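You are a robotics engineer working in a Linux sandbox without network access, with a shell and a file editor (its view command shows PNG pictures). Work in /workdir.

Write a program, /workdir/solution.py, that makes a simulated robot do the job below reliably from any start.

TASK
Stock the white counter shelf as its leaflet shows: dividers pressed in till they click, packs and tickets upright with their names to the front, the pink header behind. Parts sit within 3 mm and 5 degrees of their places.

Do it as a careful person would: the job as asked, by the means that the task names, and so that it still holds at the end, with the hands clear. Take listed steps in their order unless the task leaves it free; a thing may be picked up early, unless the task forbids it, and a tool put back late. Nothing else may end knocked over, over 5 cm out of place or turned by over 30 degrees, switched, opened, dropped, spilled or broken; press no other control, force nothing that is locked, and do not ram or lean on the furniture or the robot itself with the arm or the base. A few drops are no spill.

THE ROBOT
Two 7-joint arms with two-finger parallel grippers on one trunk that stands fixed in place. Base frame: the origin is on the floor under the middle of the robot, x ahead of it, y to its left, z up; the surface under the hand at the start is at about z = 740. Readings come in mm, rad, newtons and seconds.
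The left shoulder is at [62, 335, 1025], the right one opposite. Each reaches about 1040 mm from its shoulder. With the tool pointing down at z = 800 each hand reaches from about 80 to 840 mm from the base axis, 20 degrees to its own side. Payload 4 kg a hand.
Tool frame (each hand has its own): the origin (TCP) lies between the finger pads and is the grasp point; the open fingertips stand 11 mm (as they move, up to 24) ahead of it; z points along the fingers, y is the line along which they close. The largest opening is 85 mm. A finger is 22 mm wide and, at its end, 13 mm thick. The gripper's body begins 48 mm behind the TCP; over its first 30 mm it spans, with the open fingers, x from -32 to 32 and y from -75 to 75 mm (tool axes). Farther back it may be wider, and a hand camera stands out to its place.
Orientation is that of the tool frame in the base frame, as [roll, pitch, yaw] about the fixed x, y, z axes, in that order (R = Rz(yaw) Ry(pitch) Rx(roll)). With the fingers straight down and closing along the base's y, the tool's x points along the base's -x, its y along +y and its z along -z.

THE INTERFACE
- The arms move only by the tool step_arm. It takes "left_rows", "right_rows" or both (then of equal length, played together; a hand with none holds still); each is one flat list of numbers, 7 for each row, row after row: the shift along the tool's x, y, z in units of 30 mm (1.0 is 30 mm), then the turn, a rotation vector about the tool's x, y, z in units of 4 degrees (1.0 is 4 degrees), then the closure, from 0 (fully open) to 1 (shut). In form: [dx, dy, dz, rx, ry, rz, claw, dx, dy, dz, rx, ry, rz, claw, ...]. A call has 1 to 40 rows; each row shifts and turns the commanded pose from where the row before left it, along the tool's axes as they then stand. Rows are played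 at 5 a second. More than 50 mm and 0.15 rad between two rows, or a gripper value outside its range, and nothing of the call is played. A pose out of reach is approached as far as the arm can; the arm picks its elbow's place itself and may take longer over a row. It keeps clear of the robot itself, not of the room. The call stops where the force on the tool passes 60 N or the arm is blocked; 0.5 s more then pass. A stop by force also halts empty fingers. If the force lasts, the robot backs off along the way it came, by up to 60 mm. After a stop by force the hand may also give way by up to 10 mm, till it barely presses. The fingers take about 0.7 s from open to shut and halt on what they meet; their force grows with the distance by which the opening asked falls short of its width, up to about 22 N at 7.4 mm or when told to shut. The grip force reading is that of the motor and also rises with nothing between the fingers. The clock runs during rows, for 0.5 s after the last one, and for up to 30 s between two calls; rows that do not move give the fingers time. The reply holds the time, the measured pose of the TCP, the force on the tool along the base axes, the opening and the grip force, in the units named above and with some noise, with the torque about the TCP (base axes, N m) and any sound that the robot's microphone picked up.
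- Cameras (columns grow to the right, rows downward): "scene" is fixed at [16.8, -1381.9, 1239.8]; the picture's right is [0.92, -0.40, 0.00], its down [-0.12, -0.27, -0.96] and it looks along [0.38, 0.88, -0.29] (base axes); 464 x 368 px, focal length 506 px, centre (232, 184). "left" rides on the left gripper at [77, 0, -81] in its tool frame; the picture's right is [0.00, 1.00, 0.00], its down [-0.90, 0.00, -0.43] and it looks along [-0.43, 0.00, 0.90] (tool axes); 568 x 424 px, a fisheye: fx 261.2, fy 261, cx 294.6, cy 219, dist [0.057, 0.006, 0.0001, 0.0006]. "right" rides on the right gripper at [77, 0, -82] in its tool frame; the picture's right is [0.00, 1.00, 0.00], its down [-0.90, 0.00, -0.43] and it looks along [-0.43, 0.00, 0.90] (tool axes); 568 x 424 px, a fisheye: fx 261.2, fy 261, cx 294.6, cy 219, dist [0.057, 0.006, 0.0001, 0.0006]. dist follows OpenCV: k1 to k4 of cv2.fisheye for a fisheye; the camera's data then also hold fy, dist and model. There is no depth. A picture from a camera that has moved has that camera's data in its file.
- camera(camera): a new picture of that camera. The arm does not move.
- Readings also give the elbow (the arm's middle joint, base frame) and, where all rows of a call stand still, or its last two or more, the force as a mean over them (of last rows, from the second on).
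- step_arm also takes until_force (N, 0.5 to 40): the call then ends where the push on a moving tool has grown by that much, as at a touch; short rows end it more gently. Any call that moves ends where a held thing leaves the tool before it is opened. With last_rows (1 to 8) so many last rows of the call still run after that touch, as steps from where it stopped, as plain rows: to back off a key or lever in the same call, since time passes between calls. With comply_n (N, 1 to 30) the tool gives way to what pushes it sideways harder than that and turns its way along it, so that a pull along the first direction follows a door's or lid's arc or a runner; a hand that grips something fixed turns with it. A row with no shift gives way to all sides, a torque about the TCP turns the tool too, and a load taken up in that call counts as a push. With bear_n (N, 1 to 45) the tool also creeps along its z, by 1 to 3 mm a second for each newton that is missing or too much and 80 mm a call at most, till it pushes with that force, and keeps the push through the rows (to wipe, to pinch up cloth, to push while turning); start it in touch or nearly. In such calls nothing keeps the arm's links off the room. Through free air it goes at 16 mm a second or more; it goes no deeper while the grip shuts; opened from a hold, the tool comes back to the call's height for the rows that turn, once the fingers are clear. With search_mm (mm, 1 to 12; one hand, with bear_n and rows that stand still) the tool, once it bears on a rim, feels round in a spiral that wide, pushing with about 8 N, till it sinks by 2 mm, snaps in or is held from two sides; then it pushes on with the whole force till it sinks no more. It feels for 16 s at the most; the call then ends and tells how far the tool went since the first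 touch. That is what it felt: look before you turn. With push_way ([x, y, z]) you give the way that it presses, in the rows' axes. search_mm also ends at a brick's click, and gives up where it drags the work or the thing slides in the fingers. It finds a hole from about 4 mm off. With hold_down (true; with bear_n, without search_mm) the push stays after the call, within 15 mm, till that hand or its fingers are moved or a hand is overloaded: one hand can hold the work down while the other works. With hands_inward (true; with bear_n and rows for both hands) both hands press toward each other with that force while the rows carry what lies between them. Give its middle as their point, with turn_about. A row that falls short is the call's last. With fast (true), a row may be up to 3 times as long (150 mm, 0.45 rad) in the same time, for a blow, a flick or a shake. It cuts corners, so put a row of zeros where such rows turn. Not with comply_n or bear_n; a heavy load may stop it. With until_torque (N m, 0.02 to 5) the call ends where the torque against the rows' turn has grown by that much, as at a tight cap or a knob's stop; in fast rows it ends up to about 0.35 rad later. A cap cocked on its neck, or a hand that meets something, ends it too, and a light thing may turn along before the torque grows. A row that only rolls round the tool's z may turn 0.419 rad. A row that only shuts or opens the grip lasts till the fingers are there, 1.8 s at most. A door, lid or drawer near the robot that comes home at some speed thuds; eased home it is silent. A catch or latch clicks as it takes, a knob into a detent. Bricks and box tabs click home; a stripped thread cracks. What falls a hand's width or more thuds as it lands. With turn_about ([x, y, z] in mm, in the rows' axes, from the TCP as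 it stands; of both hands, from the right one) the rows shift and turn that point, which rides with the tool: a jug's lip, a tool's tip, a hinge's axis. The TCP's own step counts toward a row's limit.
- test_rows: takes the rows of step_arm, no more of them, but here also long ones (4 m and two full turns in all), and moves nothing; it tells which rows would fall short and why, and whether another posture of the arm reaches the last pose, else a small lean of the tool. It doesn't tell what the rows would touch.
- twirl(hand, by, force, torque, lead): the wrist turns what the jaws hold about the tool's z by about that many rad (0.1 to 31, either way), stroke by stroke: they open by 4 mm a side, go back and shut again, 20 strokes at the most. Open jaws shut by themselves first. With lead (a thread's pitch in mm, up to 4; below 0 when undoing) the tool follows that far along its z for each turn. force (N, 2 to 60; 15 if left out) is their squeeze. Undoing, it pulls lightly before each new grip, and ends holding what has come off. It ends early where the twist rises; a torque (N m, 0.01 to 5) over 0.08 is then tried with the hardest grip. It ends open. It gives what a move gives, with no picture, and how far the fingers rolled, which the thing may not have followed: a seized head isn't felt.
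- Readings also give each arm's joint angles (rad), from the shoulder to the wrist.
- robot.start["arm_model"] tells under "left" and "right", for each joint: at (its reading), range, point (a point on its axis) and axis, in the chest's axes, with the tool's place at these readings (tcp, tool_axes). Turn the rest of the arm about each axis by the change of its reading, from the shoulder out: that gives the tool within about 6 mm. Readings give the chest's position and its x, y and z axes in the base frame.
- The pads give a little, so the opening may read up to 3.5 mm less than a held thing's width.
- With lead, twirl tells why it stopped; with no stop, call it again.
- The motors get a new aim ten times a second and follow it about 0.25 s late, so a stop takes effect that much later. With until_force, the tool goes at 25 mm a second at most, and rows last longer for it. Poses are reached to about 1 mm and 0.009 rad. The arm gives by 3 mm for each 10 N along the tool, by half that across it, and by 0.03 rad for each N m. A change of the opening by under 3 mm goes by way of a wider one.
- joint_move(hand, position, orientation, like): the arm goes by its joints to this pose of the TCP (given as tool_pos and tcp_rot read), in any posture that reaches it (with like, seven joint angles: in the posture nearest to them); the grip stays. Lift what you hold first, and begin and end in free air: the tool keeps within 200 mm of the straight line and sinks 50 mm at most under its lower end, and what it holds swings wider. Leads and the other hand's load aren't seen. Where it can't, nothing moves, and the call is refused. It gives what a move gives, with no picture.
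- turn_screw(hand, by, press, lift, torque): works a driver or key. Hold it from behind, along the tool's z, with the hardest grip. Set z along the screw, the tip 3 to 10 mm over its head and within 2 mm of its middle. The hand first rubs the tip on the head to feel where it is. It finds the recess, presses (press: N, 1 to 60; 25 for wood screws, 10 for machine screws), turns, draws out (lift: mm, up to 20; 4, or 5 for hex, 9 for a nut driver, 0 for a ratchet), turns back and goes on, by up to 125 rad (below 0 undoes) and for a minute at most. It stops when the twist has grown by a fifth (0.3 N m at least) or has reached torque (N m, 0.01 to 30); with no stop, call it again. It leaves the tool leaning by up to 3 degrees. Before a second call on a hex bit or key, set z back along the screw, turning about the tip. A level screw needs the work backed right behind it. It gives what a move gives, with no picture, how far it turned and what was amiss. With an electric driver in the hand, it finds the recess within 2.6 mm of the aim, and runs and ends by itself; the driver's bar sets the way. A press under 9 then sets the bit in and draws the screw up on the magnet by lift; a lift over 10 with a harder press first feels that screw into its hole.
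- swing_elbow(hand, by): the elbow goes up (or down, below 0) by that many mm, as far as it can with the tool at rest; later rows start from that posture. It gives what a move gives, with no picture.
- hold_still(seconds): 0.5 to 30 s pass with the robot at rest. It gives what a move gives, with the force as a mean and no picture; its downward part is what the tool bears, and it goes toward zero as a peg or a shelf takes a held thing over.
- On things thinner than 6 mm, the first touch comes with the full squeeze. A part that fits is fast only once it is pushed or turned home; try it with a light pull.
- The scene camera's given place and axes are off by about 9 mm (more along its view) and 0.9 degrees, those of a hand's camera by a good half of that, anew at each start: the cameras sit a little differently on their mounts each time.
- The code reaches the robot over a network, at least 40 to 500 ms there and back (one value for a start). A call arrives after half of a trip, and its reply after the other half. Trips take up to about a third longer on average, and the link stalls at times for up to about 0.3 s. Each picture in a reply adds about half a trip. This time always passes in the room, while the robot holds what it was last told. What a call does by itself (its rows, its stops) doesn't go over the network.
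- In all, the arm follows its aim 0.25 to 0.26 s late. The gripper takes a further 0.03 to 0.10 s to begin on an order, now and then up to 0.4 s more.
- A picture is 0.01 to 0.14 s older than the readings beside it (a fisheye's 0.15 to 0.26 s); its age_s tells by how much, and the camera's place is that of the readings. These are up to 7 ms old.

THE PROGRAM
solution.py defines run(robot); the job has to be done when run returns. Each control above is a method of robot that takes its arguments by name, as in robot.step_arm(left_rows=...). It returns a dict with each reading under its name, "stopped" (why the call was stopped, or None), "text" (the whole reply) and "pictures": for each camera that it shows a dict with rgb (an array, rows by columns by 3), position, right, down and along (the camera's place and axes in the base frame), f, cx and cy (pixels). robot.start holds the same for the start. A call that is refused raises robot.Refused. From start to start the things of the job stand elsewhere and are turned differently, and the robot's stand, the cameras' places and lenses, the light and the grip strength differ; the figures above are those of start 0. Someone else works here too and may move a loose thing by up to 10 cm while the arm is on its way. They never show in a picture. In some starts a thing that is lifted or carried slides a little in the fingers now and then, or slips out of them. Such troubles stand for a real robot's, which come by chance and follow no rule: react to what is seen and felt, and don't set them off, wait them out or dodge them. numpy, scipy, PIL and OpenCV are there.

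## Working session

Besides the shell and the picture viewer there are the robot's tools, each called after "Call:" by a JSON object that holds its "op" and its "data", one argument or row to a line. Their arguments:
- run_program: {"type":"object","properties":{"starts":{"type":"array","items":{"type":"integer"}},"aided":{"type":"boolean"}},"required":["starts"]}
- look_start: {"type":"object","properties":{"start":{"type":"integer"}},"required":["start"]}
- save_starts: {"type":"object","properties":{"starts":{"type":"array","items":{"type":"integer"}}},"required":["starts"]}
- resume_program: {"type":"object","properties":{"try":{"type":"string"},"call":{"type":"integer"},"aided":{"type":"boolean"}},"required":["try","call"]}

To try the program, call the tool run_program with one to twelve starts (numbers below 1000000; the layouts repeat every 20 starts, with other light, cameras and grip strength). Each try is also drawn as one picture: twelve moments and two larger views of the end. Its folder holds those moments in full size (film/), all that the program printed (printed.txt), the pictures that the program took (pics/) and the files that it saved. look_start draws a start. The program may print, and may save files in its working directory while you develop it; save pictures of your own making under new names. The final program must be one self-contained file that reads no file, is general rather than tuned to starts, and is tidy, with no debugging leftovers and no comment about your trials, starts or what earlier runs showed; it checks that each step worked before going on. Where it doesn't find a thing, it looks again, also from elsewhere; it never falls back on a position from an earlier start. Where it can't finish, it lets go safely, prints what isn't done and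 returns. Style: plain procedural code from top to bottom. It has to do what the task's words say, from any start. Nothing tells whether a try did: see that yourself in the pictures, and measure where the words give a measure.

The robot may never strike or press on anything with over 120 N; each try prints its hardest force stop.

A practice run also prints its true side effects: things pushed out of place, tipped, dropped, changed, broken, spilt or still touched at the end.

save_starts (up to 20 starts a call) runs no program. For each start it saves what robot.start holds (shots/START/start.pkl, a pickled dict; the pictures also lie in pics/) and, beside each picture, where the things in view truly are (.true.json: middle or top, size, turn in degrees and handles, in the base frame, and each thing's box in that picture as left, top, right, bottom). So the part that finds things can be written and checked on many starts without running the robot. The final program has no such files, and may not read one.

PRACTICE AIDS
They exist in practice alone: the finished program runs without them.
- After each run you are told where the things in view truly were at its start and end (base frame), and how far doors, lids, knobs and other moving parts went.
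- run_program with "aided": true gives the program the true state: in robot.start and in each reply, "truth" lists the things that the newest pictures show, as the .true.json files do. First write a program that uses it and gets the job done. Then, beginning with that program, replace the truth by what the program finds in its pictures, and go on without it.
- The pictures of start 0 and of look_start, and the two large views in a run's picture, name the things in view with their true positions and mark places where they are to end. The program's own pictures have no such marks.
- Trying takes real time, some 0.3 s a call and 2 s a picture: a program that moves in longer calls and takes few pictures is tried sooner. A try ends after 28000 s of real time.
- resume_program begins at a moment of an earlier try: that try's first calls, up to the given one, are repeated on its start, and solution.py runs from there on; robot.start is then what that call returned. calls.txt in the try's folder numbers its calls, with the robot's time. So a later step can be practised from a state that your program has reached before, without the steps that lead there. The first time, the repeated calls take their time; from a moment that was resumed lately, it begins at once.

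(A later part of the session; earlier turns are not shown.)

Call:
{"op": "run_program", "data": {
  "starts": [0,3,8,9,17,26,24,1,2,5,10,14],
  "aided": true
}}

```text
start 0: the program ran to its end; ended at 821 s after 281 calls; force stops 0; side effects: none; picture: runs/016_start0/film.png
truly, at the start (base frame, mm): counter shelf middle [505.0, -152.0, 785.0], turned -93.0 degrees; white travel pack middle [542.0, 261.0, 776.0], turned -68.0 degrees; white travel pack middle [412.0, -422.0, 776.0], turned 171.0 degrees; white lane ticket middle [287.0, -2.0, 766.0], turned -90.0 degrees; yellow travel pack middle [634.0, -508.0, 776.0], turned 81.0 degrees; yellow travel pack middle [440.0, 152.0, 776.0], turned 13.0 degrees; yellow lane ticket middle [287.0, 148.0, 766.0], turned -90.0 degrees; blue travel pack middle [447.0, -547.0, 776.0], turned -80.0 degrees; blue travel pack middle [552.0, 118.0, 776.0], turned -108.0 degrees; blue lane ticket middle [287.0, -77.0, 766.0], turned -90.0 degrees; black travel pack middle [444.0, 268.0, 776.0], turned 85.0 degrees; black travel pack middle [521.0, -431.0, 776.0], turned -60.0 degrees; black lane ticket middle [287.0, 73.0, 766.0], turned -90.0 degrees; pink header board middle [292.0, -475.0, 779.0], turned -90.0 degrees; lane divider middle [307.0, -185.0, 766.0], turned -103.0 degrees; lane divider middle [325.0, -245.0, 766.0], turned -89.0 degrees
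truly, at the end (base frame, mm): counter shelf middle [505.0, -152.0, 785.0], turned -93.0 degrees; white travel pack middle [542.0, 261.0, 776.0], turned -68.0 degrees; white travel pack middle [546.0, -10.0, 796.0], turned -93.0 degrees; white lane ticket middle [287.0, -2.0, 766.0], turned -90.0 degrees; yellow travel pack middle [634.0, -508.0, 776.0], turned 81.0 degrees; yellow travel pack middle [440.0, 152.0, 776.0], turned 13.0 degrees; yellow lane ticket middle [287.0, 148.0, 766.0], turned -90.0 degrees; blue travel pack middle [447.0, -547.0, 776.0], turned -80.0 degrees; blue travel pack middle [552.0, 118.0, 776.0], turned -108.0 degrees; blue lane ticket middle [287.0, -77.0, 766.0], turned -90.0 degrees; black travel pack middle [444.0, 268.0, 776.0], turned 85.0 degrees; black travel pack middle [521.0, -431.0, 776.0], turned -60.0 degrees; black lane ticket middle [287.0, 73.0, 766.0], turned -90.0 degrees; pink header board middle [292.0, -475.0, 779.0], turned -90.0 degrees; lane divider middle [501.0, -248.0, 777.0], turned -93.0 degrees; lane divider middle [507.0, -152.0, 777.0], turned -93.0 degrees
Trying again: released.
Trying again: released.
[('white pack', True), ('divider', True), ('divider', True), ('divider', True)]

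start 3: the program ran to its end; ended at 1605 s after 855 calls; force stops 0; side effects: none; picture: runs/016_start3/film.png
truly, at the start (base frame, mm): counter shelf middle [574.0, -143.0, 785.0], turned -89.0 degrees; white travel pack middle [681.0, 212.0, 776.0], turned -87.0 degrees; white travel pack middle [480.0, -413.0, 776.0], turned -105.0 degrees; white lane ticket middle [337.0, -2.0, 766.0], turned -90.0 degrees; yellow travel pack middle [701.0, -479.0, 776.0], turned 79.0 degrees; yellow travel pack middle [399.0, 118.0, 776.0], turned -88.0 degrees; yellow lane ticket middle [337.0, 148.0, 766.0], turned -90.0 degrees; blue travel pack middle [600.0, -523.0, 776.0], turned -94.0 degrees; blue travel pack middle [531.0, 148.0, 776.0], turned -58.0 degrees; blue lane ticket middle [337.0, -77.0, 766.0], turned -90.0 degrees; black travel pack middle [475.0, 278.0, 776.0], turned -134.0 degrees; black travel pack middle [623.0, -405.0, 776.0], turned 104.0 degrees; black lane ticket middle [337.0, 73.0, 766.0], turned -90.0 degrees; pink header board middle [342.0, -475.0, 779.0], turned -90.0 degrees; lane divider middle [353.0, -184.0, 766.0], turned -92.0 degrees; lane divider middle [402.0, -254.0, 766.0], turned -101.0 degrees
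truly, at the end (base frame, mm): counter shelf middle [574.0, -143.0, 785.0], turned -89.0 degrees; white travel pack middle [681.0, 212.0, 776.0], turned -87.0 degrees; white travel pack middle [603.0, 3.0, 796.0], turned -89.0 degrees; white lane ticket middle [337.0, -2.0, 766.0], turned -90.0 degrees; yellow travel pack middle [701.0, -479.0, 776.0], turned 79.0 degrees; yellow travel pack middle [399.0, 118.0, 776.0], turned -88.0 degrees; yellow lane ticket middle [337.0, 148.0, 766.0], turned -90.0 degrees; blue travel pack middle [600.0, -523.0, 776.0], turned -94.0 degrees; blue travel pack middle [531.0, 148.0, 776.0], turned -58.0 degrees; blue lane ticket middle [337.0, -77.0, 766.0], turned -90.0 degrees; black travel pack middle [475.0, 278.0, 776.0], turned -134.0 degrees; black travel pack middle [623.0, -405.0, 776.0], turned 104.0 degrees; black lane ticket middle [337.0, 73.0, 766.0], turned -90.0 degrees; pink header board middle [342.0, -475.0, 779.0], turned -90.0 degrees; lane divider middle [578.0, -239.0, 777.0], turned -89.0 degrees; lane divider middle [370.0, -242.0, 744.0], turned 88.0 degrees
truly, parts that move: pink tray right front ear turns from 90 (shut) to 0 (open) degrees: 0 at the start, 0 to 0 on the way, 0 at the end
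Trying again: released.
Trying again: no hand can take the divider.
Trying again: no hand can take the divider.
Trying again: no hand can take the divider.
Trying again: the divider is not where it was.
Trying again: the divider is not in the fingers.
Trying again: the divider is not where it was.
Trying again: the hands cannot pass the divider.
Trying again: the hands cannot pass the divider.
Trying again: the hands cannot pass the divider.
Trying again: the part slipped out of the fingers.
Trying again: the hands cannot pass the divider.
Trying again: the hands cannot pass the divider.
Trying again: the part slipped out of the fingers.
Trying again: the hands cannot pass the divider.
Trying again: the hands cannot pass the divider.
Trying again: released.
[('white pack', True), ('divider', True), ('divider', False), ('divider', True)]

start 8: the program ran to its end; ended at 1689 s after 813 calls; force stops 0; side effects: none; picture: runs/016_start8/film.png
truly, at the start (base frame, mm): counter shelf middle [560.0, -108.0, 785.0], turned -93.0 degrees; white travel pack middle [601.0, 321.0, 776.0], turned -124.0 degrees; white travel pack middle [484.0, -373.0, 776.0], turned -82.0 degrees; white lane ticket middle [337.0, 48.0, 766.0], turned -90.0 degrees; yellow travel pack middle [605.0, -502.0, 776.0], turned 59.0 degrees; yellow travel pack middle [476.0, 155.0, 776.0], turned 162.0 degrees; yellow lane ticket middle [337.0, 198.0, 766.0], turned -90.0 degrees; blue travel pack middle [444.0, -467.0, 776.0], turned 165.0 degrees; blue travel pack middle [589.0, 200.0, 776.0], turned 87.0 degrees; blue lane ticket middle [337.0, -27.0, 766.0], turned -90.0 degrees; black travel pack middle [442.0, 309.0, 776.0], turned 101.0 degrees; black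 travel pack middle [613.0, -370.0, 776.0], turned -89.0 degrees; black lane ticket middle [337.0, 123.0, 766.0], turned -90.0 degrees; pink header board middle [342.0, -425.0, 779.0], turned -90.0 degrees; lane divider middle [366.0, -96.0, 766.0], turned -79.0 degrees; lane divider middle [363.0, -154.0, 766.0], turned -99.0 degrees
truly, at the end (base frame, mm): counter shelf middle [560.0, -108.0, 785.0], turned -93.0 degrees; white travel pack middle [601.0, 321.0, 776.0], turned -124.0 degrees; white travel pack middle [597.0, 35.0, 796.0], turned -92.0 degrees; white lane ticket middle [337.0, 48.0, 766.0], turned -90.0 degrees; yellow travel pack middle [605.0, -502.0, 776.0], turned 59.0 degrees; yellow travel pack middle [476.0, 155.0, 776.0], turned 162.0 degrees; yellow lane ticket middle [337.0, 198.0, 766.0], turned -90.0 degrees; blue travel pack middle [444.0, -467.0, 776.0], turned 165.0 degrees; blue travel pack middle [589.0, 200.0, 776.0], turned 87.0 degrees; blue lane ticket middle [337.0, -27.0, 766.0], turned -90.0 degrees; black travel pack middle [442.0, 309.0, 776.0], turned 101.0 degrees; black travel pack middle [613.0, -370.0, 776.0], turned -89.0 degrees; black lane ticket middle [337.0, 123.0, 766.0], turned -90.0 degrees; pink header board middle [342.0, -425.0, 779.0], turned -90.0 degrees; lane divider middle [557.0, -204.0, 777.0], turned -93.0 degrees; lane divider middle [562.0, -108.0, 777.0], turned -92.0 degrees
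Trying again: released.
Trying again: no hand can take the divider.
Trying again: no hand can take the divider.
Trying again: no hand can take the divider.
Trying again: the divider is not where it was.
Trying again: the divider is not in the fingers.
Trying again: the fingers met something at the divider.
Trying again: the fingers met something at the divider.
Trying again: the hands cannot pass the divider.
Trying again: the hands cannot pass the divider.
Trying again: the left hand fell short.
Trying again: the hands cannot pass the divider.
Trying again: the hands cannot pass the divider.
Trying again: the hands cannot pass the divider.
Trying again: the hands cannot pass the divider.
Trying again: the left hand fell short.
Trying again: the hands cannot pass the divider.
Trying again: the white pack is not where it was.
Trying again: released.
[('white pack', True), ('divider', False), ('divider', True), ('divider', True)]

start 9: the program ran to its end; ended at 1448 s after 493 calls; force stops 0; side effects: ps white front on the floor; picture: runs/016_start9/film.png
truly, at the start (base frame, mm): counter shelf middle [491.0, -150.0, 785.0], turned -94.0 degrees; white travel pack middle [616.0, 258.0, 776.0], turned -68.0 degrees; white travel pack middle [389.0, -416.0, 776.0], turned -133.0 degrees; white lane ticket middle [287.0, -2.0, 766.0], turned -90.0 degrees; yellow travel pack middle [660.0, -554.0, 776.0], turned 81.0 degrees; yellow travel pack middle [387.0, 113.0, 776.0], turned -103.0 degrees; yellow lane ticket middle [287.0, 148.0, 766.0], turned -90.0 degrees; blue travel pack middle [371.0, -535.0, 776.0], turned -87.0 degrees; blue travel pack middle [622.0, 119.0, 776.0], turned -102.0 degrees; blue lane ticket middle [287.0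, -77.0, 766.0], turned -90.0 degrees; black travel pack middle [453.0, 280.0, 776.0], turned 91.0 degrees; black travel pack middle [518.0, -418.0, 776.0], turned 90.0 degrees; black lane ticket middle [287.0, 73.0, 766.0], turned -90.0 degrees; pink header board middle [292.0, -475.0, 779.0], turned -90.0 degrees; lane divider middle [315.0, -199.0, 766.0], turned -103.0 degrees; lane divider middle [314.0, -260.0, 766.0], turned -89.0 degrees
truly, at the end (base frame, mm): counter shelf middle [491.0, -150.0, 785.0], turned -94.0 degrees; white travel pack middle [616.0, 258.0, 776.0], turned -68.0 degrees; white travel pack middle [206.0, -863.0, 22.0], turned 140.0 degrees; white lane ticket middle [287.0, -2.0, 766.0], turned -90.0 degrees; yellow travel pack middle [660.0, -554.0, 776.0], turned 81.0 degrees; yellow travel pack middle [387.0, 113.0, 776.0], turned -103.0 degrees; yellow lane ticket middle [287.0, 148.0, 766.0], turned -90.0 degrees; blue travel pack middle [371.0, -535.0, 776.0], turned -87.0 degrees; blue travel pack middle [622.0, 119.0, 776.0], turned -102.0 degrees; blue lane ticket middle [287.0, -77.0, 766.0], turned -90.0 degrees; black travel pack middle [453.0, 280.0, 776.0], turned 91.0 degrees; black travel pack middle [518.0, -418.0, 776.0], turned 90.0 degrees; black lane ticket middle [287.0, 73.0, 766.0], turned -90.0 degrees; pink header board middle [292.0, -475.0, 779.0], turned -90.0 degrees; lane divider middle [323.0, 383.0, 744.0], turned -97.0 degrees; lane divider middle [487.0, -246.0, 777.0], turned -93.0 degrees
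Trying again: released.
Trying again: the part slipped out of the fingers.
Trying again: the divider is not in the fingers.
Trying again: the divider is not in the fingers.
Trying again: the divider is not in the fingers.
Trying again: the part slipped out of the fingers.
Trying again: the divider is not in the fingers.
Trying again: the divider is not in the fingers.
Trying again: the divider is not in the fingers.
Trying again: the divider is not in the fingers.
Trying again: the divider is not where it was.
Trying again: the divider is not where it was.
Trying again: released.
Trying again: the white pack was not found.
Trying again: the white pack was not found.
Trying again: the white pack was not found.
[('white pack', False), ('divider', True), ('divider', True), ('divider', False)]

start 17: the program ran to its end; ended at 341 s after 97 calls; force stops 0; side effects: none; picture: runs/016_start17/film.png
truly, at the start (base frame, mm): counter shelf middle [568.0, -106.0, 785.0], turned -93.0 degrees; white travel pack middle [703.0, 263.0, 776.0], turned -110.0 degrees; white travel pack middle [437.0, -378.0, 776.0], turned -122.0 degrees; white lane ticket middle [337.0, 48.0, 766.0], turned -90.0 degrees; yellow travel pack middle [681.0, -480.0, 776.0], turned 80.0 degrees; yellow travel pack middle [427.0, 153.0, 776.0], turned -101.0 degrees; yellow lane ticket middle [337.0, 198.0, 766.0], turned -90.0 degrees; blue travel pack middle [518.0, -497.0, 776.0], turned -52.0 degrees; blue travel pack middle [584.0, 198.0, 776.0], turned -117.0 degrees; blue lane ticket middle [337.0, -27.0, 766.0], turned -90.0 degrees; black travel pack middle [438.0, 275.0, 776.0], turned 109.0 degrees; black travel pack middle [584.0, -362.0, 776.0], turned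 6.0 degrees; black lane ticket middle [337.0, 123.0, 766.0], turned -90.0 degrees; pink header board middle [342.0, -425.0, 779.0], turned -90.0 degrees; lane divider middle [360.0, -108.0, 766.0], turned -105.0 degrees; lane divider middle [343.0, -188.0, 766.0], turned -99.0 degrees
truly, at the end (base frame, mm): counter shelf middle [568.0, -106.0, 785.0], turned -93.0 degrees; white travel pack middle [703.0, 263.0, 776.0], turned -110.0 degrees; white travel pack middle [437.0, -378.0, 776.0], turned -122.0 degrees; white lane ticket middle [337.0, 48.0, 766.0], turned -90.0 degrees; yellow travel pack middle [681.0, -480.0, 776.0], turned 80.0 degrees; yellow travel pack middle [427.0, 153.0, 776.0], turned -101.0 degrees; yellow lane ticket middle [337.0, 198.0, 766.0], turned -90.0 degrees; blue travel pack middle [518.0, -497.0, 776.0], turned -52.0 degrees; blue travel pack middle [584.0, 198.0, 776.0], turned -117.0 degrees; blue lane ticket middle [337.0, -27.0, 766.0], turned -90.0 degrees; black travel pack middle [438.0, 275.0, 776.0], turned 109.0 degrees; black travel pack middle [584.0, -362.0, 776.0], turned 6.0 degrees; black lane ticket middle [337.0, 123.0, 766.0], turned -90.0 degrees; pink header board middle [342.0, -425.0, 779.0], turned -90.0 degrees; lane divider middle [360.0, -108.0, 766.0], turned -105.0 degrees; lane divider middle [343.0, -188.0, 766.0], turned -99.0 degrees
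Traceback (most recent call last):
  File "solution.py", line 1641, in run
    _run(_Rec(robot))
    ~~~~^^^^^^^^^^^^^
  File "solution.py", line 1575, in run
    survey()
    ~~~~~~^^
  File "solution.py", line 946, in survey
    raise Mishap('not found: ' + ', '.join(name({'kind': kind, 'colour': colour}) for kind, colour in missing))
<run_path>.Mishap: not found: white pack

start 26: the program ran to its end; ended at 1247 s after 448 calls; force stops 0; side effects: ps divider1 is still touched; picture: runs/016_start26/film.png
truly, at the start (base frame, mm): counter shelf middle [610.0, -97.0, 785.0], turned -88.0 degrees; white travel pack middle [678.0, 326.0, 776.0], turned -116.0 degrees; white travel pack middle [501.0, -383.0, 776.0], turned -39.0 degrees; white lane ticket middle [387.0, 48.0, 766.0], turned -90.0 degrees; yellow travel pack middle [684.0, -509.0, 776.0], turned 77.0 degrees; yellow travel pack middle [527.0, 187.0, 776.0], turned -65.0 degrees; yellow lane ticket middle [387.0, 198.0, 766.0], turned -90.0 degrees; blue travel pack middle [567.0, -516.0, 776.0], turned -91.0 degrees; blue travel pack middle [615.0, 198.0, 776.0], turned -94.0 degrees; blue lane ticket middle [387.0, -27.0, 766.0], turned -90.0 degrees; black travel pack middle [547.0, 313.0, 776.0], turned 115.0 degrees; black travel pack middle [625.0, -373.0, 776.0], turned -70.0 degrees; black lane ticket middle [387.0, 123.0, 766.0], turned -90.0 degrees; pink header board middle [392.0, -425.0, 779.0], turned -90.0 degrees; lane divider middle [439.0, -128.0, 766.0], turned -110.0 degrees; lane divider middle [446.0, -190.0, 766.0], turned -102.0 degrees
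truly, at the end (base frame, mm): counter shelf middle [611.0, -97.0, 785.0], turned -88.0 degrees; white travel pack middle [678.0, 326.0, 776.0], turned -116.0 degrees; white travel pack middle [638.0, 48.0, 796.0], turned -88.0 degrees; white lane ticket middle [387.0, 48.0, 766.0], turned -90.0 degrees; yellow travel pack middle [684.0, -509.0, 776.0], turned 77.0 degrees; yellow travel pack middle [527.0, 187.0, 776.0], turned -65.0 degrees; yellow lane ticket middle [387.0, 198.0, 766.0], turned -90.0 degrees; blue travel pack middle [567.0, -516.0, 776.0], turned -91.0 degrees; blue travel pack middle [615.0, 198.0, 776.0], turned -94.0 degrees; blue lane ticket middle [387.0, -27.0, 766.0], turned -90.0 degrees; black travel pack middle [547.0, 313.0, 776.0], turned 115.0 degrees; black travel pack middle [625.0, -373.0, 776.0], turned -70.0 degrees; black lane ticket middle [387.0, 123.0, 766.0], turned -90.0 degrees; pink header board middle [392.0, -425.0, 779.0], turned -90.0 degrees; lane divider middle [616.0, -193.0, 777.0], turned -88.0 degrees; lane divider middle [368.0, 450.0, 994.0], turned 102.0 degrees
Trying again: released.
Trying again: the left hand fell short.
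Trying again: the left hand fell short.
Trying again: the divider is not in the fingers.
Trying again: the divider did not go in.
Trying again: the divider did not go in.
Trying again: the divider is not where it was.
Trying again: the divider is not where it was.
Trying again: the divider is not where it was.
Trying again: the divider is not where it was.
Trying again: the divider is not where it was.
Trying again: the divider is not where it was.
Trying again: the divider is not in the fingers.
Trying again: the divider is not in the fingers.
Trying again: released.
[('white pack', True), ('divider', False), ('divider', True), ('divider', True)]

start 24: the program ran to its end; ended at 604 s after 189 calls; force stops 0; side effects: none; picture: runs/016_start24/film.png
truly, at the start (base frame, mm): counter shelf middle [568.0, -91.0, 785.0], turned -90.0 degrees; white travel pack middle [640.0, 285.0, 776.0], turned -116.0 degrees; white travel pack middle [497.0, -373.0, 776.0], turned -134.0 degrees; white lane ticket middle [387.0, 48.0, 766.0], turned -90.0 degrees; yellow travel pack middle [648.0, -470.0, 776.0], turned 73.0 degrees; yellow travel pack middle [479.0, 175.0, 776.0], turned 145.0 degrees; yellow lane ticket middle [387.0, 198.0, 766.0], turned -90.0 degrees; blue travel pack middle [536.0, -483.0, 776.0], turned 18.0 degrees; blue travel pack middle [644.0, 167.0, 776.0], turned -97.0 degrees; blue lane ticket middle [387.0, -27.0, 766.0], turned -90.0 degrees; black travel pack middle [544.0, 311.0, 776.0], turned 65.0 degrees; black travel pack middle [627.0, -351.0, 776.0], turned -68.0 degrees; black lane ticket middle [387.0, 123.0, 766.0], turned -90.0 degrees; pink header board middle [392.0, -425.0, 779.0], turned -90.0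 degrees; lane divider middle [382.0, -100.0, 766.0], turned -80.0 degrees; lane divider middle [393.0, -218.0, 766.0], turned -91.0 degrees
truly, at the end (base frame, mm): counter shelf middle [568.0, -91.0, 785.0], turned -90.0 degrees; white travel pack middle [640.0, 285.0, 776.0], turned -116.0 degrees; white travel pack middle [601.0, 52.0, 796.0], turned -90.0 degrees; white lane ticket middle [387.0, 48.0, 766.0], turned -90.0 degrees; yellow travel pack middle [648.0, -470.0, 776.0], turned 73.0 degrees; yellow travel pack middle [479.0, 175.0, 776.0], turned 145.0 degrees; yellow lane ticket middle [387.0, 198.0, 766.0], turned -90.0 degrees; blue travel pack middle [536.0, -483.0, 776.0], turned 18.0 degrees; blue travel pack middle [644.0, 167.0, 776.0], turned -97.0 degrees; blue lane ticket middle [387.0, -27.0, 766.0], turned -90.0 degrees; black travel pack middle [544.0, 311.0, 776.0], turned 65.0 degrees; black travel pack middle [627.0, -351.0, 776.0], turned -68.0 degrees; black lane ticket middle [387.0, 123.0, 766.0], turned -90.0 degrees; pink header board middle [392.0, -425.0, 779.0], turned -90.0 degrees; lane divider middle [570.0, -187.0, 777.0], turned -90.0 degrees; lane divider middle [570.0, -91.0, 777.0], turned -90.0 degrees
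Trying again: released.
Trying again: released.
[('white pack', True), ('divider', True), ('divider', True), ('divider', True)]

start 1: the program ran to its end; ended at 295 s after 92 calls; force stops 0; side effects: ps ticket blue is still touched; picture: runs/016_start1/film.png
truly, at the start (base frame, mm): counter shelf middle [503.0, -94.0, 785.0], turned -90.0 degrees; white travel pack middle [621.0, 264.0, 776.0], turned -115.0 degrees; white travel pack middle [394.0, -350.0, 776.0], turned -96.0 degrees; white lane ticket middle [287.0, 48.0, 766.0], turned -90.0 degrees; yellow travel pack middle [617.0, -472.0, 776.0], turned -109.0 degrees; yellow travel pack middle [364.0, 120.0, 776.0], turned -100.0 degrees; yellow lane ticket middle [287.0, 198.0, 766.0], turned -90.0 degrees; blue travel pack middle [531.0, -500.0, 776.0], turned -87.0 degrees; blue travel pack middle [522.0, 168.0, 776.0], turned -87.0 degrees; blue lane ticket middle [287.0, -27.0, 766.0], turned -90.0 degrees; black travel pack middle [444.0, 289.0, 776.0], turned 139.0 degrees; black travel pack middle [529.0, -371.0, 776.0], turned -90.0 degrees; black lane ticket middle [287.0, 123.0, 766.0], turned -90.0 degrees; pink header board middle [292.0, -425.0, 779.0], turned -90.0 degrees; lane divider middle [306.0, -114.0, 766.0], turned -66.0 degrees; lane divider middle [312.0, -197.0, 766.0], turned -101.0 degrees
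truly, at the end (base frame, mm): counter shelf middle [503.0, -94.0, 785.0], turned -90.0 degrees; white travel pack middle [621.0, 264.0, 776.0], turned -115.0 degrees; white travel pack middle [394.0, -350.0, 776.0], turned -96.0 degrees; white lane ticket middle [287.0, 48.0, 766.0], turned -90.0 degrees; yellow travel pack middle [617.0, -472.0, 776.0], turned -109.0 degrees; yellow travel pack middle [364.0, 120.0, 776.0], turned -100.0 degrees; yellow lane ticket middle [287.0, 198.0, 766.0], turned -90.0 degrees; blue travel pack middle [531.0, -500.0, 776.0], turned -87.0 degrees; blue travel pack middle [522.0, 168.0, 776.0], turned -87.0 degrees; blue lane ticket middle [431.0, -143.0, 769.0], turned -91.0 degrees; black travel pack middle [444.0, 289.0, 776.0], turned 139.0 degrees; black travel pack middle [529.0, -371.0, 776.0], turned -90.0 degrees; black lane ticket middle [287.0, 123.0, 766.0], turned -90.0 degrees; pink header board middle [292.0, -425.0, 779.0], turned -90.0 degrees; lane divider middle [306.0, -114.0, 766.0], turned -66.0 degrees; lane divider middle [312.0, -197.0, 766.0], turned -101.0 degrees
~^^^^^^^^^^^^^
  File "solution.py", line 1590, in run
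    put_in(part)
    ~~~~~~^^^^^^
  File "solution.py", line 1473, in put_in
    advance(part)
    ~~~~~~~^^^^^^
  File "solution.py", line 1427, in advance
    step(part)
    ~~~~^^^^^^
  File "solution.py", line 1564, in spiral_in_slot
    note('spiral', name(part), gap, (inv(shelf['pose']) @ tool(hand) @ part['held'])[:3, 3] - part['place'], truth_error(part, seat), r['text'].split('chest axes')[1].split('\n', 1)[1])
                                                                                                                                      ~~~~~~~~~~~~~~~~~~~~~~~~~~~~~~~~~~~~~~~~~~~~~~~^^^
IndexError: list index out of range

start 2: the program ran to its end; ended at 756 s after 247 calls; force stops 0; side effects: ps ticket black is still touched; picture: runs/016_start2/film.png
truly, at the start (base frame, mm): counter shelf middle [497.0, -57.0, 785.0], turned -82.0 degrees; white travel pack middle [630.0, 287.0, 776.0], turned -151.0 degrees; white travel pack middle [414.0, -338.0, 776.0], turned -90.0 degrees; white lane ticket middle [287.0, 98.0, 766.0], turned -90.0 degrees; yellow travel pack middle [565.0, -460.0, 776.0], turned 3.0 degrees; yellow travel pack middle [421.0, 239.0, 776.0], turned 44.0 degrees; yellow lane ticket middle [287.0, 248.0, 766.0], turned -90.0 degrees; blue travel pack middle [435.0, -452.0, 776.0], turned 20.0 degrees; blue travel pack middle [536.0, 217.0, 776.0], turned -100.0 degrees; blue lane ticket middle [287.0, 23.0, 766.0], turned -90.0 degrees; black travel pack middle [385.0, 355.0, 776.0], turned -124.0 degrees; black travel pack middle [575.0, -364.0, 776.0], turned -66.0 degrees; black lane ticket middle [287.0, 173.0, 766.0], turned -90.0 degrees; pink header board middle [292.0, -375.0, 779.0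], turned -90.0 degrees; lane divider middle [294.0, -80.0, 766.0], turned -117.0 degrees; lane divider middle [303.0, -149.0, 766.0], turned -88.0 degrees
truly, at the end (base frame, mm): counter shelf middle [497.0, -57.0, 785.0], turned -82.0 degrees; white travel pack middle [630.0, 287.0, 776.0], turned -151.0 degrees; white travel pack middle [414.0, -338.0, 776.0], turned -90.0 degrees; white lane ticket middle [404.0, 75.0, 769.0], turned -82.0 degrees; yellow travel pack middle [565.0, -460.0, 776.0], turned 3.0 degrees; yellow travel pack middle [421.0, 239.0, 776.0], turned 44.0 degrees; yellow lane ticket middle [287.0, 248.0, 766.0], turned -90.0 degrees; blue travel pack middle [435.0, -452.0, 776.0], turned 20.0 degrees; blue travel pack middle [536.0, 217.0, 776.0], turned -100.0 degrees; blue lane ticket middle [407.0, -121.0, 741.0], turned -82.0 degrees; black travel pack middle [385.0, 355.0, 776.0], turned -124.0 degrees; black travel pack middle [575.0, -364.0, 776.0], turned -66.0 degrees; black lane ticket middle [445.0, -210.0, 769.0], turned -82.0 degrees; pink header board middle [292.0, -375.0, 779.0], turned -90.0 degrees; lane divider middle [294.0, -80.0, 766.0], turned -117.0 degrees; lane divider middle [303.0, -149.0, 766.0], turned -88.0 degrees
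Trying again: the blue ticket is not where it was.
Trying again: no hand can take the blue ticket.
Trying again: no hand can take the blue ticket.
~^^^^^^^^^^^^^
  File "solution.py", line 1590, in run
    put_in(part)
    ~~~~~~^^^^^^
  File "solution.py", line 1473, in put_in
    advance(part)
    ~~~~~~~^^^^^^
  File "solution.py", line 1427, in advance
    step(part)
    ~~~~^^^^^^
  File "solution.py", line 1564, in spiral_in_slot
    note('spiral', name(part), gap, (inv(shelf['pose']) @ tool(hand) @ part['held'])[:3, 3] - part['place'], truth_error(part, seat), r['text'].split('chest axes')[1].split('\n', 1)[1])
                                                                                                                                      ~~~~~~~~~~~~~~~~~~~~~~~~~~~~~~~~~~~~~~~~~~~~~~~^^^
IndexError: list index out of range

start 5: the program ran to its end; ended at 979 s after 378 calls; force stops 0; side effects: none; picture: runs/016_start5/film.png
truly, at the start (base frame, mm): counter shelf middle [589.0, -113.0, 785.0], turned -88.0 degrees; white travel pack middle [656.0, 323.0, 776.0], turned -101.0 degrees; white travel pack middle [515.0, -385.0, 776.0], turned -116.0 degrees; white lane ticket middle [387.0, 48.0, 766.0], turned -90.0 degrees; yellow travel pack middle [625.0, -417.0, 776.0], turned 84.0 degrees; yellow travel pack middle [530.0, 180.0, 776.0], turned -84.0 degrees; yellow lane ticket middle [387.0, 198.0, 766.0], turned -90.0 degrees; blue travel pack middle [519.0, -493.0, 776.0], turned 164.0 degrees; blue travel pack middle [680.0, 202.0, 776.0], turned -114.0 degrees; blue lane ticket middle [387.0, -27.0, 766.0], turned -90.0 degrees; black travel pack middle [450.0, 307.0, 776.0], turned -152.0 degrees; black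 travel pack middle [717.0, -404.0, 776.0], turned -65.0 degrees; black lane ticket middle [387.0, 123.0, 766.0], turned -90.0 degrees; pink header board middle [392.0, -425.0, 779.0], turned -90.0 degrees; lane divider middle [394.0, -163.0, 766.0], turned -85.0 degrees; lane divider middle [425.0, -207.0, 766.0], turned -96.0 degrees
truly, at the end (base frame, mm): counter shelf middle [589.0, -113.0, 785.0], turned -88.0 degrees; white travel pack middle [656.0, 323.0, 776.0], turned -101.0 degrees; white travel pack middle [515.0, -385.0, 776.0], turned -116.0 degrees; white lane ticket middle [511.0, 27.0, 769.0], turned -87.0 degrees; yellow travel pack middle [625.0, -417.0, 776.0], turned 84.0 degrees; yellow travel pack middle [530.0, 180.0, 776.0], turned -84.0 degrees; yellow lane ticket middle [443.0, 180.0, 741.0], turned -79.0 degrees; blue travel pack middle [519.0, -493.0, 776.0], turned 164.0 degrees; blue travel pack middle [680.0, 202.0, 776.0], turned -114.0 degrees; blue lane ticket middle [512.0, -166.0, 758.0], turned -88.0 degrees; black travel pack middle [450.0, 307.0, 776.0], turned -152.0 degrees; black travel pack middle [717.0, -404.0, 776.0], turned -65.0 degrees; black lane ticket middle [523.0, -259.0, 769.0], turned -87.0 degrees; pink header board middle [426.0, -20.0, 747.0], turned -89.0 degrees; lane divider middle [394.0, -163.0, 766.0], turned -85.0 degrees; lane divider middle [425.0, -207.0, 766.0], turned -96.0 degrees
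Trying again: the blue ticket is not in the fingers.
Trying again: the blue ticket is not in the fingers.
Trying again: the blue ticket is not in the fingers.
Trying again: released.
Trying again: the fingers met something at the yellow ticket.
Trying again: the fingers met something at the yellow ticket.
Trying again: no hand can take the yellow ticket.
Trying again: released.
Trying again: the hands cannot pass the pink header.
Trying again: the left hand fell short.
Trying again: there is no room for the pink header.
[('pink header', False), ('blue ticket', np.False_), ('white ticket', True), ('yellow ticket', False), ('black ticket', True)]

start 10: the program ran to its end; ended at 431 s after 136 calls; force stops 0; side effects: ps ticket blue is still touched; picture: runs/016_start10/film.png
truly, at the start (base frame, mm): counter shelf middle [494.0, -97.0, 785.0], turned -88.0 degrees; white travel pack middle [548.0, 295.0, 776.0], turned 4.0 degrees; white travel pack middle [452.0, -363.0, 776.0], turned -98.0 degrees; white lane ticket middle [287.0, 47.0, 766.0], turned -90.0 degrees; yellow travel pack middle [514.0, -494.0, 776.0], turned -123.0 degrees; yellow travel pack middle [454.0, 169.0, 776.0], turned -76.0 degrees; yellow lane ticket middle [287.0, 198.0, 766.0], turned -90.0 degrees; blue travel pack middle [372.0, -454.0, 776.0], turned -80.0 degrees; blue travel pack middle [557.0, 165.0, 776.0], turned -116.0 degrees; blue lane ticket middle [287.0, -27.0, 766.0], turned -90.0 degrees; black travel pack middle [384.0, 296.0, 776.0], turned 25.0 degrees; black travel pack middle [543.0, -369.0, 776.0], turned -33.0 degrees; black lane ticket middle [287.0, 123.0, 766.0], turned -90.0 degrees; pink header board middle [292.0, -425.0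, 779.0], turned -90.0 degrees; lane divider middle [291.0, -133.0, 766.0], turned -90.0 degrees; lane divider middle [292.0, -212.0, 766.0], turned -86.0 degrees
truly, at the end (base frame, mm): counter shelf middle [494.0, -97.0, 785.0], turned -88.0 degrees; white travel pack middle [548.0, 295.0, 776.0], turned 4.0 degrees; white travel pack middle [452.0, -363.0, 776.0], turned -98.0 degrees; white lane ticket middle [287.0, 48.0, 766.0], turned -90.0 degrees; yellow travel pack middle [514.0, -494.0, 776.0], turned -123.0 degrees; yellow travel pack middle [454.0, 169.0, 776.0], turned -76.0 degrees; yellow lane ticket middle [287.0, 198.0, 766.0], turned -90.0 degrees; blue travel pack middle [372.0, -454.0, 776.0], turned -80.0 degrees; blue travel pack middle [557.0, 165.0, 776.0], turned -116.0 degrees; blue lane ticket middle [411.0, -146.0, 758.0], turned -88.0 degrees; black travel pack middle [384.0, 296.0, 776.0], turned 25.0 degrees; black travel pack middle [543.0, -369.0, 776.0], turned -33.0 degrees; black lane ticket middle [287.0, 123.0, 766.0], turned -90.0 degrees; pink header board middle [292.0, -425.0, 779.0], turned -90.0 degrees; lane divider middle [291.0, -133.0, 766.0], turned -90.0 degrees; lane divider middle [292.0, -212.0, 766.0], turned -86.0 degrees
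Trying again: the part slipped out of the fingers.
~^^^^^^^^^^^^^
  File "solution.py", line 1590, in run
    put_in(part)
    ~~~~~~^^^^^^
  File "solution.py", line 1473, in put_in
    advance(part)
    ~~~~~~~^^^^^^
  File "solution.py", line 1427, in advance
    step(part)
    ~~~~^^^^^^
  File "solution.py", line 1564, in spiral_in_slot
    note('spiral', name(part), gap, (inv(shelf['pose']) @ tool(hand) @ part['held'])[:3, 3] - part['place'], truth_error(part, seat), r['text'].split('chest axes')[1].split('\n', 1)[1])
                                                                                                                                      ~~~~~~~~~~~~~~~~~~~~~~~~~~~~~~~~~~~~~~~~~~~~~~~^^^
IndexError: list index out of range

start 14: the program ran to its end; ended at 531 s after 178 calls; force stops 0; side effects: ps ticket blue is still touched; picture: runs/016_start14/film.png
truly, at the start (base frame, mm): counter shelf middle [623.0, -103.0, 785.0], turned -90.0 degrees; white travel pack middle [760.0, 236.0, 776.0], turned -87.0 degrees; white travel pack middle [488.0, -345.0, 776.0], turned -107.0 degrees; white lane ticket middle [387.0, 48.0, 766.0], turned -90.0 degrees; yellow travel pack middle [712.0, -377.0, 776.0], turned 55.0 degrees; yellow travel pack middle [465.0, 132.0, 776.0], turned -77.0 degrees; yellow lane ticket middle [387.0, 198.0, 766.0], turned -90.0 degrees; blue travel pack middle [512.0, -477.0, 776.0], turned -8.0 degrees; blue travel pack middle [586.0, 195.0, 776.0], turned -124.0 degrees; blue lane ticket middle [387.0, -27.0, 766.0], turned -90.0 degrees; black travel pack middle [482.0, 297.0, 776.0], turned 87.0 degrees; black travel pack middle [620.0, -375.0, 776.0], turned 90.0 degrees; black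 lane ticket middle [387.0, 123.0, 766.0], turned -90.0 degrees; pink header board middle [392.0, -425.0, 779.0], turned -90.0 degrees; lane divider middle [420.0, -157.0, 766.0], turned -87.0 degrees; lane divider middle [450.0, -95.0, 766.0], turned -74.0 degrees
truly, at the end (base frame, mm): counter shelf middle [624.0, -103.0, 785.0], turned -90.0 degrees; white travel pack middle [760.0, 236.0, 776.0], turned -87.0 degrees; white travel pack middle [488.0, -345.0, 776.0], turned -107.0 degrees; white lane ticket middle [387.0, 48.0, 766.0], turned -90.0 degrees; yellow travel pack middle [712.0, -377.0, 776.0], turned 55.0 degrees; yellow travel pack middle [465.0, 132.0, 776.0], turned -77.0 degrees; yellow lane ticket middle [387.0, 198.0, 766.0], turned -90.0 degrees; blue travel pack middle [512.0, -477.0, 776.0], turned -8.0 degrees; blue travel pack middle [586.0, 195.0, 776.0], turned -124.0 degrees; blue lane ticket middle [536.0, -150.0, 757.0], turned -88.0 degrees; black travel pack middle [482.0, 297.0, 776.0], turned 87.0 degrees; black travel pack middle [620.0, -375.0, 776.0], turned 90.0 degrees; black lane ticket middle [387.0, 123.0, 766.0], turned -90.0 degrees; pink header board middle [392.0, -425.0, 779.0], turned -90.0 degrees; lane divider middle [420.0, -157.0, 766.0], turned -87.0 degrees; lane divider middle [450.0, -95.0, 766.0], turned -74.0 degrees
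~^^^^^^^^^^^^^
  File "solution.py", line 1590, in run
    put_in(part)
    ~~~~~~^^^^^^
  File "solution.py", line 1473, in put_in
    advance(part)
    ~~~~~~~^^^^^^
  File "solution.py", line 1427, in advance
    step(part)
    ~~~~^^^^^^
  File "solution.py", line 1564, in spiral_in_slot
    note('spiral', name(part), gap, (inv(shelf['pose']) @ tool(hand) @ part['held'])[:3, 3] - part['place'], truth_error(part, seat), r['text'].split('chest axes')[1].split('\n', 1)[1])
                                                                                                                                      ~~~~~~~~~~~~~~~~~~~~~~~~~~~~~~~~~~~~~~~~~~~~~~~^^^
IndexError: list index out of range
```

```bash
cd /workdir && for s in 0 24; do echo == $s; sed -n '/GROUP/,$p' runs/016_start$s/notes.txt | grep -v -E "match|fits|route|shelf check" | cut -c1-170; done
```

```text
== 0
[60] GROUP 0
[64] hover divider [-0.25, -0.8, 0.0] 0.08 1.0 0.75 T[0.4, 1.0, 0.0] y-0 t0
[67] closed divider right [-0.69, 0.01, -0.4] 3.1 [0.6, 0.4, -1.0]
[72] RELEASED divider
[73] MISHAP released
[74] DROPPED divider [377.19, -103.14, 842.28] 0.0 NOW [392.0, -104.0, 766.0] yaw -13.0 tilt 0
[85] again divider [391.87, -103.26, 766.0] -13.14 0.0 0.78 T[0.3, -0.7, 0.0] y0 t0
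[88] hover divider [-0.1, -0.73, 0.0] 0.25 0.95 0.76 T[0.4, 0.0, 0.0] y-0 t0
[91] closed divider right [-0.22, -0.35, -0.3] 3.0 [-0.7, 0.4, 0.6]
[103] mouth divider 0 0 6.1 [0.16, -0.27, 6.1] T[-0.5, 0.3, 6.0] y0 t1
[105]    >> stopped in row 8 (right hand): the force on the tool changed by as much as was asked; the  ['heard: snap']
[105] deeper 0.1
[114] hover divider [0.74, 0.89, 0.0] 0.01 0.99 0.76 T[-0.6, -1.0, 0.0] y0 t0
[117] closed divider right [-0.21, -0.62, -0.4] 3.1 [0.2, -0.1, -0.1]
[126] mouth divider 0 0 19.1 [-0.63, -1.12, 19.1] T[0.6, 0.1, 20.0] y0 t0
[130]    >> stopped in row 3 (right hand): the force on the tool changed by as much as was asked; the  ['heard: snap']
[130] mouth divider 0 -1 -0.9 [0.99, -1.59, -0.9] T[-0.4, 0.0, 0.0] y0 t0
[139] hover divider [-0.64, -1.03, 0.0] 0.26 1.0 0.59 T[-105.4, 190.1, 11.0] y11 t0
[145] closed divider right [1.06, 0.42, -0.29] 3.2 [0.2, -0.3, 0.6]
[155] mouth divider 0 0 5.4 [0.64, -1.04, 5.51] T[96.6, -0.2, 0.0] y0 t0
[156]    >> stopped in row 13 (right hand): the force on the tool changed by as much as was asked; the ['heard: snap']
[156] deeper 0.1
[165] hover white pack [-0.33, -0.42, 0.0] -0.4 0.81 0.87 T[0.5, 0.8, 0.2] y-0 t0
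[167] closed white pack right [0.53, 0.04, -0.55] 43.8 [0.4, 0.6, -0.2]
[171] RELEASED white pack
[172] MISHAP released
[173] DROPPED white pack [391.69, -426.38, 854.58] 0.0 NOW [383.0, -476.0, 762.0] yaw 172.0 tilt 90
[184] again white pack [383.21, -474.94, 763.46] 166.41 89.28 0.87 T[0.1, -1.4, -1.1] y6 t90
[187] hover white pack [-1.03, 0.01, -0.81] -0.0 0.75 0.84 T[1.1, -1.5, -0.3] y6 t90
[190] closed white pack right [-0.51, 0.46, 0.02] 71.4 [0.5, 0.3, 3.4]
[199] set down True [-0.26, 2.6, -0.11] T[0.6, -0.0, -0.4] y6 t89
[210] again white pack [305.56, -293.88, 762.61] 128.42 89.92 0.88 T[-0.4, 0.6, 0.1] y44 t90
[214] hover white pack [-1.37, -0.0, 0.74] 0.0 0.75 0.84 T[0.9, 0.6, -0.7] y43 t90
[219] closed white pack left [0.7, -0.03, -0.34] 71.4 [0.2, 0.2, 0.5]
[221] meeting [420.0, -20.0, 850.0] [-18.0, 0.0, 38.0] 46.3 -37.4
[230] closed white pack right [-0.12, 0.04, -0.49] 43.5 [-0.3, -1.0, 0.3]
[241] set down True [0.55, 0.68, 0.63] T[1.1, 0.4, 0.2] y-0 t0
[252] again white pack [364.33, -43.34, 775.75] -89.73 0.0 0.85 T[0.7, -0.3, 0.2] y-0 t0
[255] hover white pack [-0.22, 0.21, 0.0] 0.04 0.84 0.84 T[0.9, -0.5, 0.2] y-0 t0
[258] closed white pack right [0.28, -0.46, -0.05] 43.8 [-0.6, 0.6, -0.6]
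[270] set down True [-0.19, -0.16, 0.4] T[1.0, -0.1, 0.2] y0 t1
[276] pushed white pack False [0.0, 1.46, -0.08] T[0.5, 1.9, 0.2] y0 t0
[281] measure white pack [-0.01, 1.63, 0.0] [0.0, 0.0, -0.4] 0.81 TRUE T[0.5, 2.1, 0.2] y0 t0
[281] END real 1574.4 cpu 176.79 sim 820.8
== 24
[59] GROUP 0
[62] hover divider [-0.11, 1.48, 0.0] -0.11 0.99 0.64 T[0.3, -0.2, 0.0] y0 t0
[66] closed divider right [0.31, 0.26, -0.5] 3.2 [0.3, -0.3, -0.2]
[70] RELEASED divider
[71] MISHAP released
[72] DROPPED divider [447.64, -123.82, 843.01] 0.0 NOW [463.0, -130.0, 766.0] yaw -19.0 tilt 0
[83] again divider [464.19, -129.92, 766.0] -18.76 0.0 0.75 T[-1.1, -0.5, 0.0] y-0 t0
[86] hover divider [-0.17, -0.68, 0.0] 0.06 0.93 0.65 T[-0.9, 0.2, 0.0] y-0 t0
[88] closed divider right [-0.01, -0.3, -0.1] 3.2 [-0.1, 0.4, 1.4]
[95]    >> stopped in row 5 (right hand): the force on the tool changed by as much as was asked; the  ['heard: snap']
[95] mouth divider 0 0 0.2 [-0.03, -1.97, 0.2] T[0.2, -1.2, 0.0] y0 t0
[104] hover divider [0.02, -0.23, 0.0] 0.12 0.99 0.66 T[-0.9, -1.2, 0.0] y0 t0
[109] closed divider right [-0.34, 0.15, -0.5] 3.3 [0.1, 0.4, -0.8]
[114]    >> stopped in row 28 (right hand): the force on the tool changed by as much as was asked; the ['heard: snap']
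[114] mouth divider 0 0 0.4 [0.06, -0.34, 0.4] T[0.2, -2.0, 0.0] y0 t0
[123] hover divider [-0.64, -0.48, 0.0] 0.19 0.97 0.73 T[-133.8, 142.3, 11.0] y13 t0
[125] closed divider right [0.37, 0.08, -0.2] 3.0 [0.2, 0.5, 0.0]
[133] mouth divider 0 0 5.6 [0.11, -0.24, 5.6] T[96.6, -2.0, 0.0] y0 t0
[134]    >> stopped in row 11 (right hand): the force on the tool changed by as much as was asked; the ['heard: snap']
[134] deeper 0.4
[143] hover white pack [-0.29, 0.43, 0.0] -0.04 0.77 0.83 T[0.7, -1.1, 0.2] y0 t0
[146] closed white pack right [-0.38, 0.08, -0.15] 44.2 [0.5, 0.2, -0.6]
[150] RELEASED white pack
[151] MISHAP released
[152] DROPPED white pack [493.03, -361.37, 853.3] 0.1 NOW [496.0, -345.0, 776.0] yaw 166.0 tilt 0
[164] again white pack [496.75, -345.21, 775.75] 165.62 0.0 0.8 T[0.8, -0.0, 0.2] y0 t0
[167] hover white pack [-0.36, 0.29, 0.0] 0.04 0.76 0.86 T[1.1, -0.3, 0.2] y0 t0
[170] closed white pack right [-0.39, 0.38, 0.15] 43.7 [-0.1, 0.4, 1.5]
[178] set down True [-0.41, -0.23, 0.7] T[1.1, 0.1, 0.2] y0 t1
[184] pushed white pack False [0.08, -1.01, -0.06] T[1.0, -0.9, 0.2] y0 t0
[189] measure white pack [0.96, -0.01, 0.0] [0.0, 0.0, -0.03] 0.77 TRUE T[1.1, -0.6, 0.2] y0 t0
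[189] END real 1278.48 cpu 156.4 sim 603.4
```

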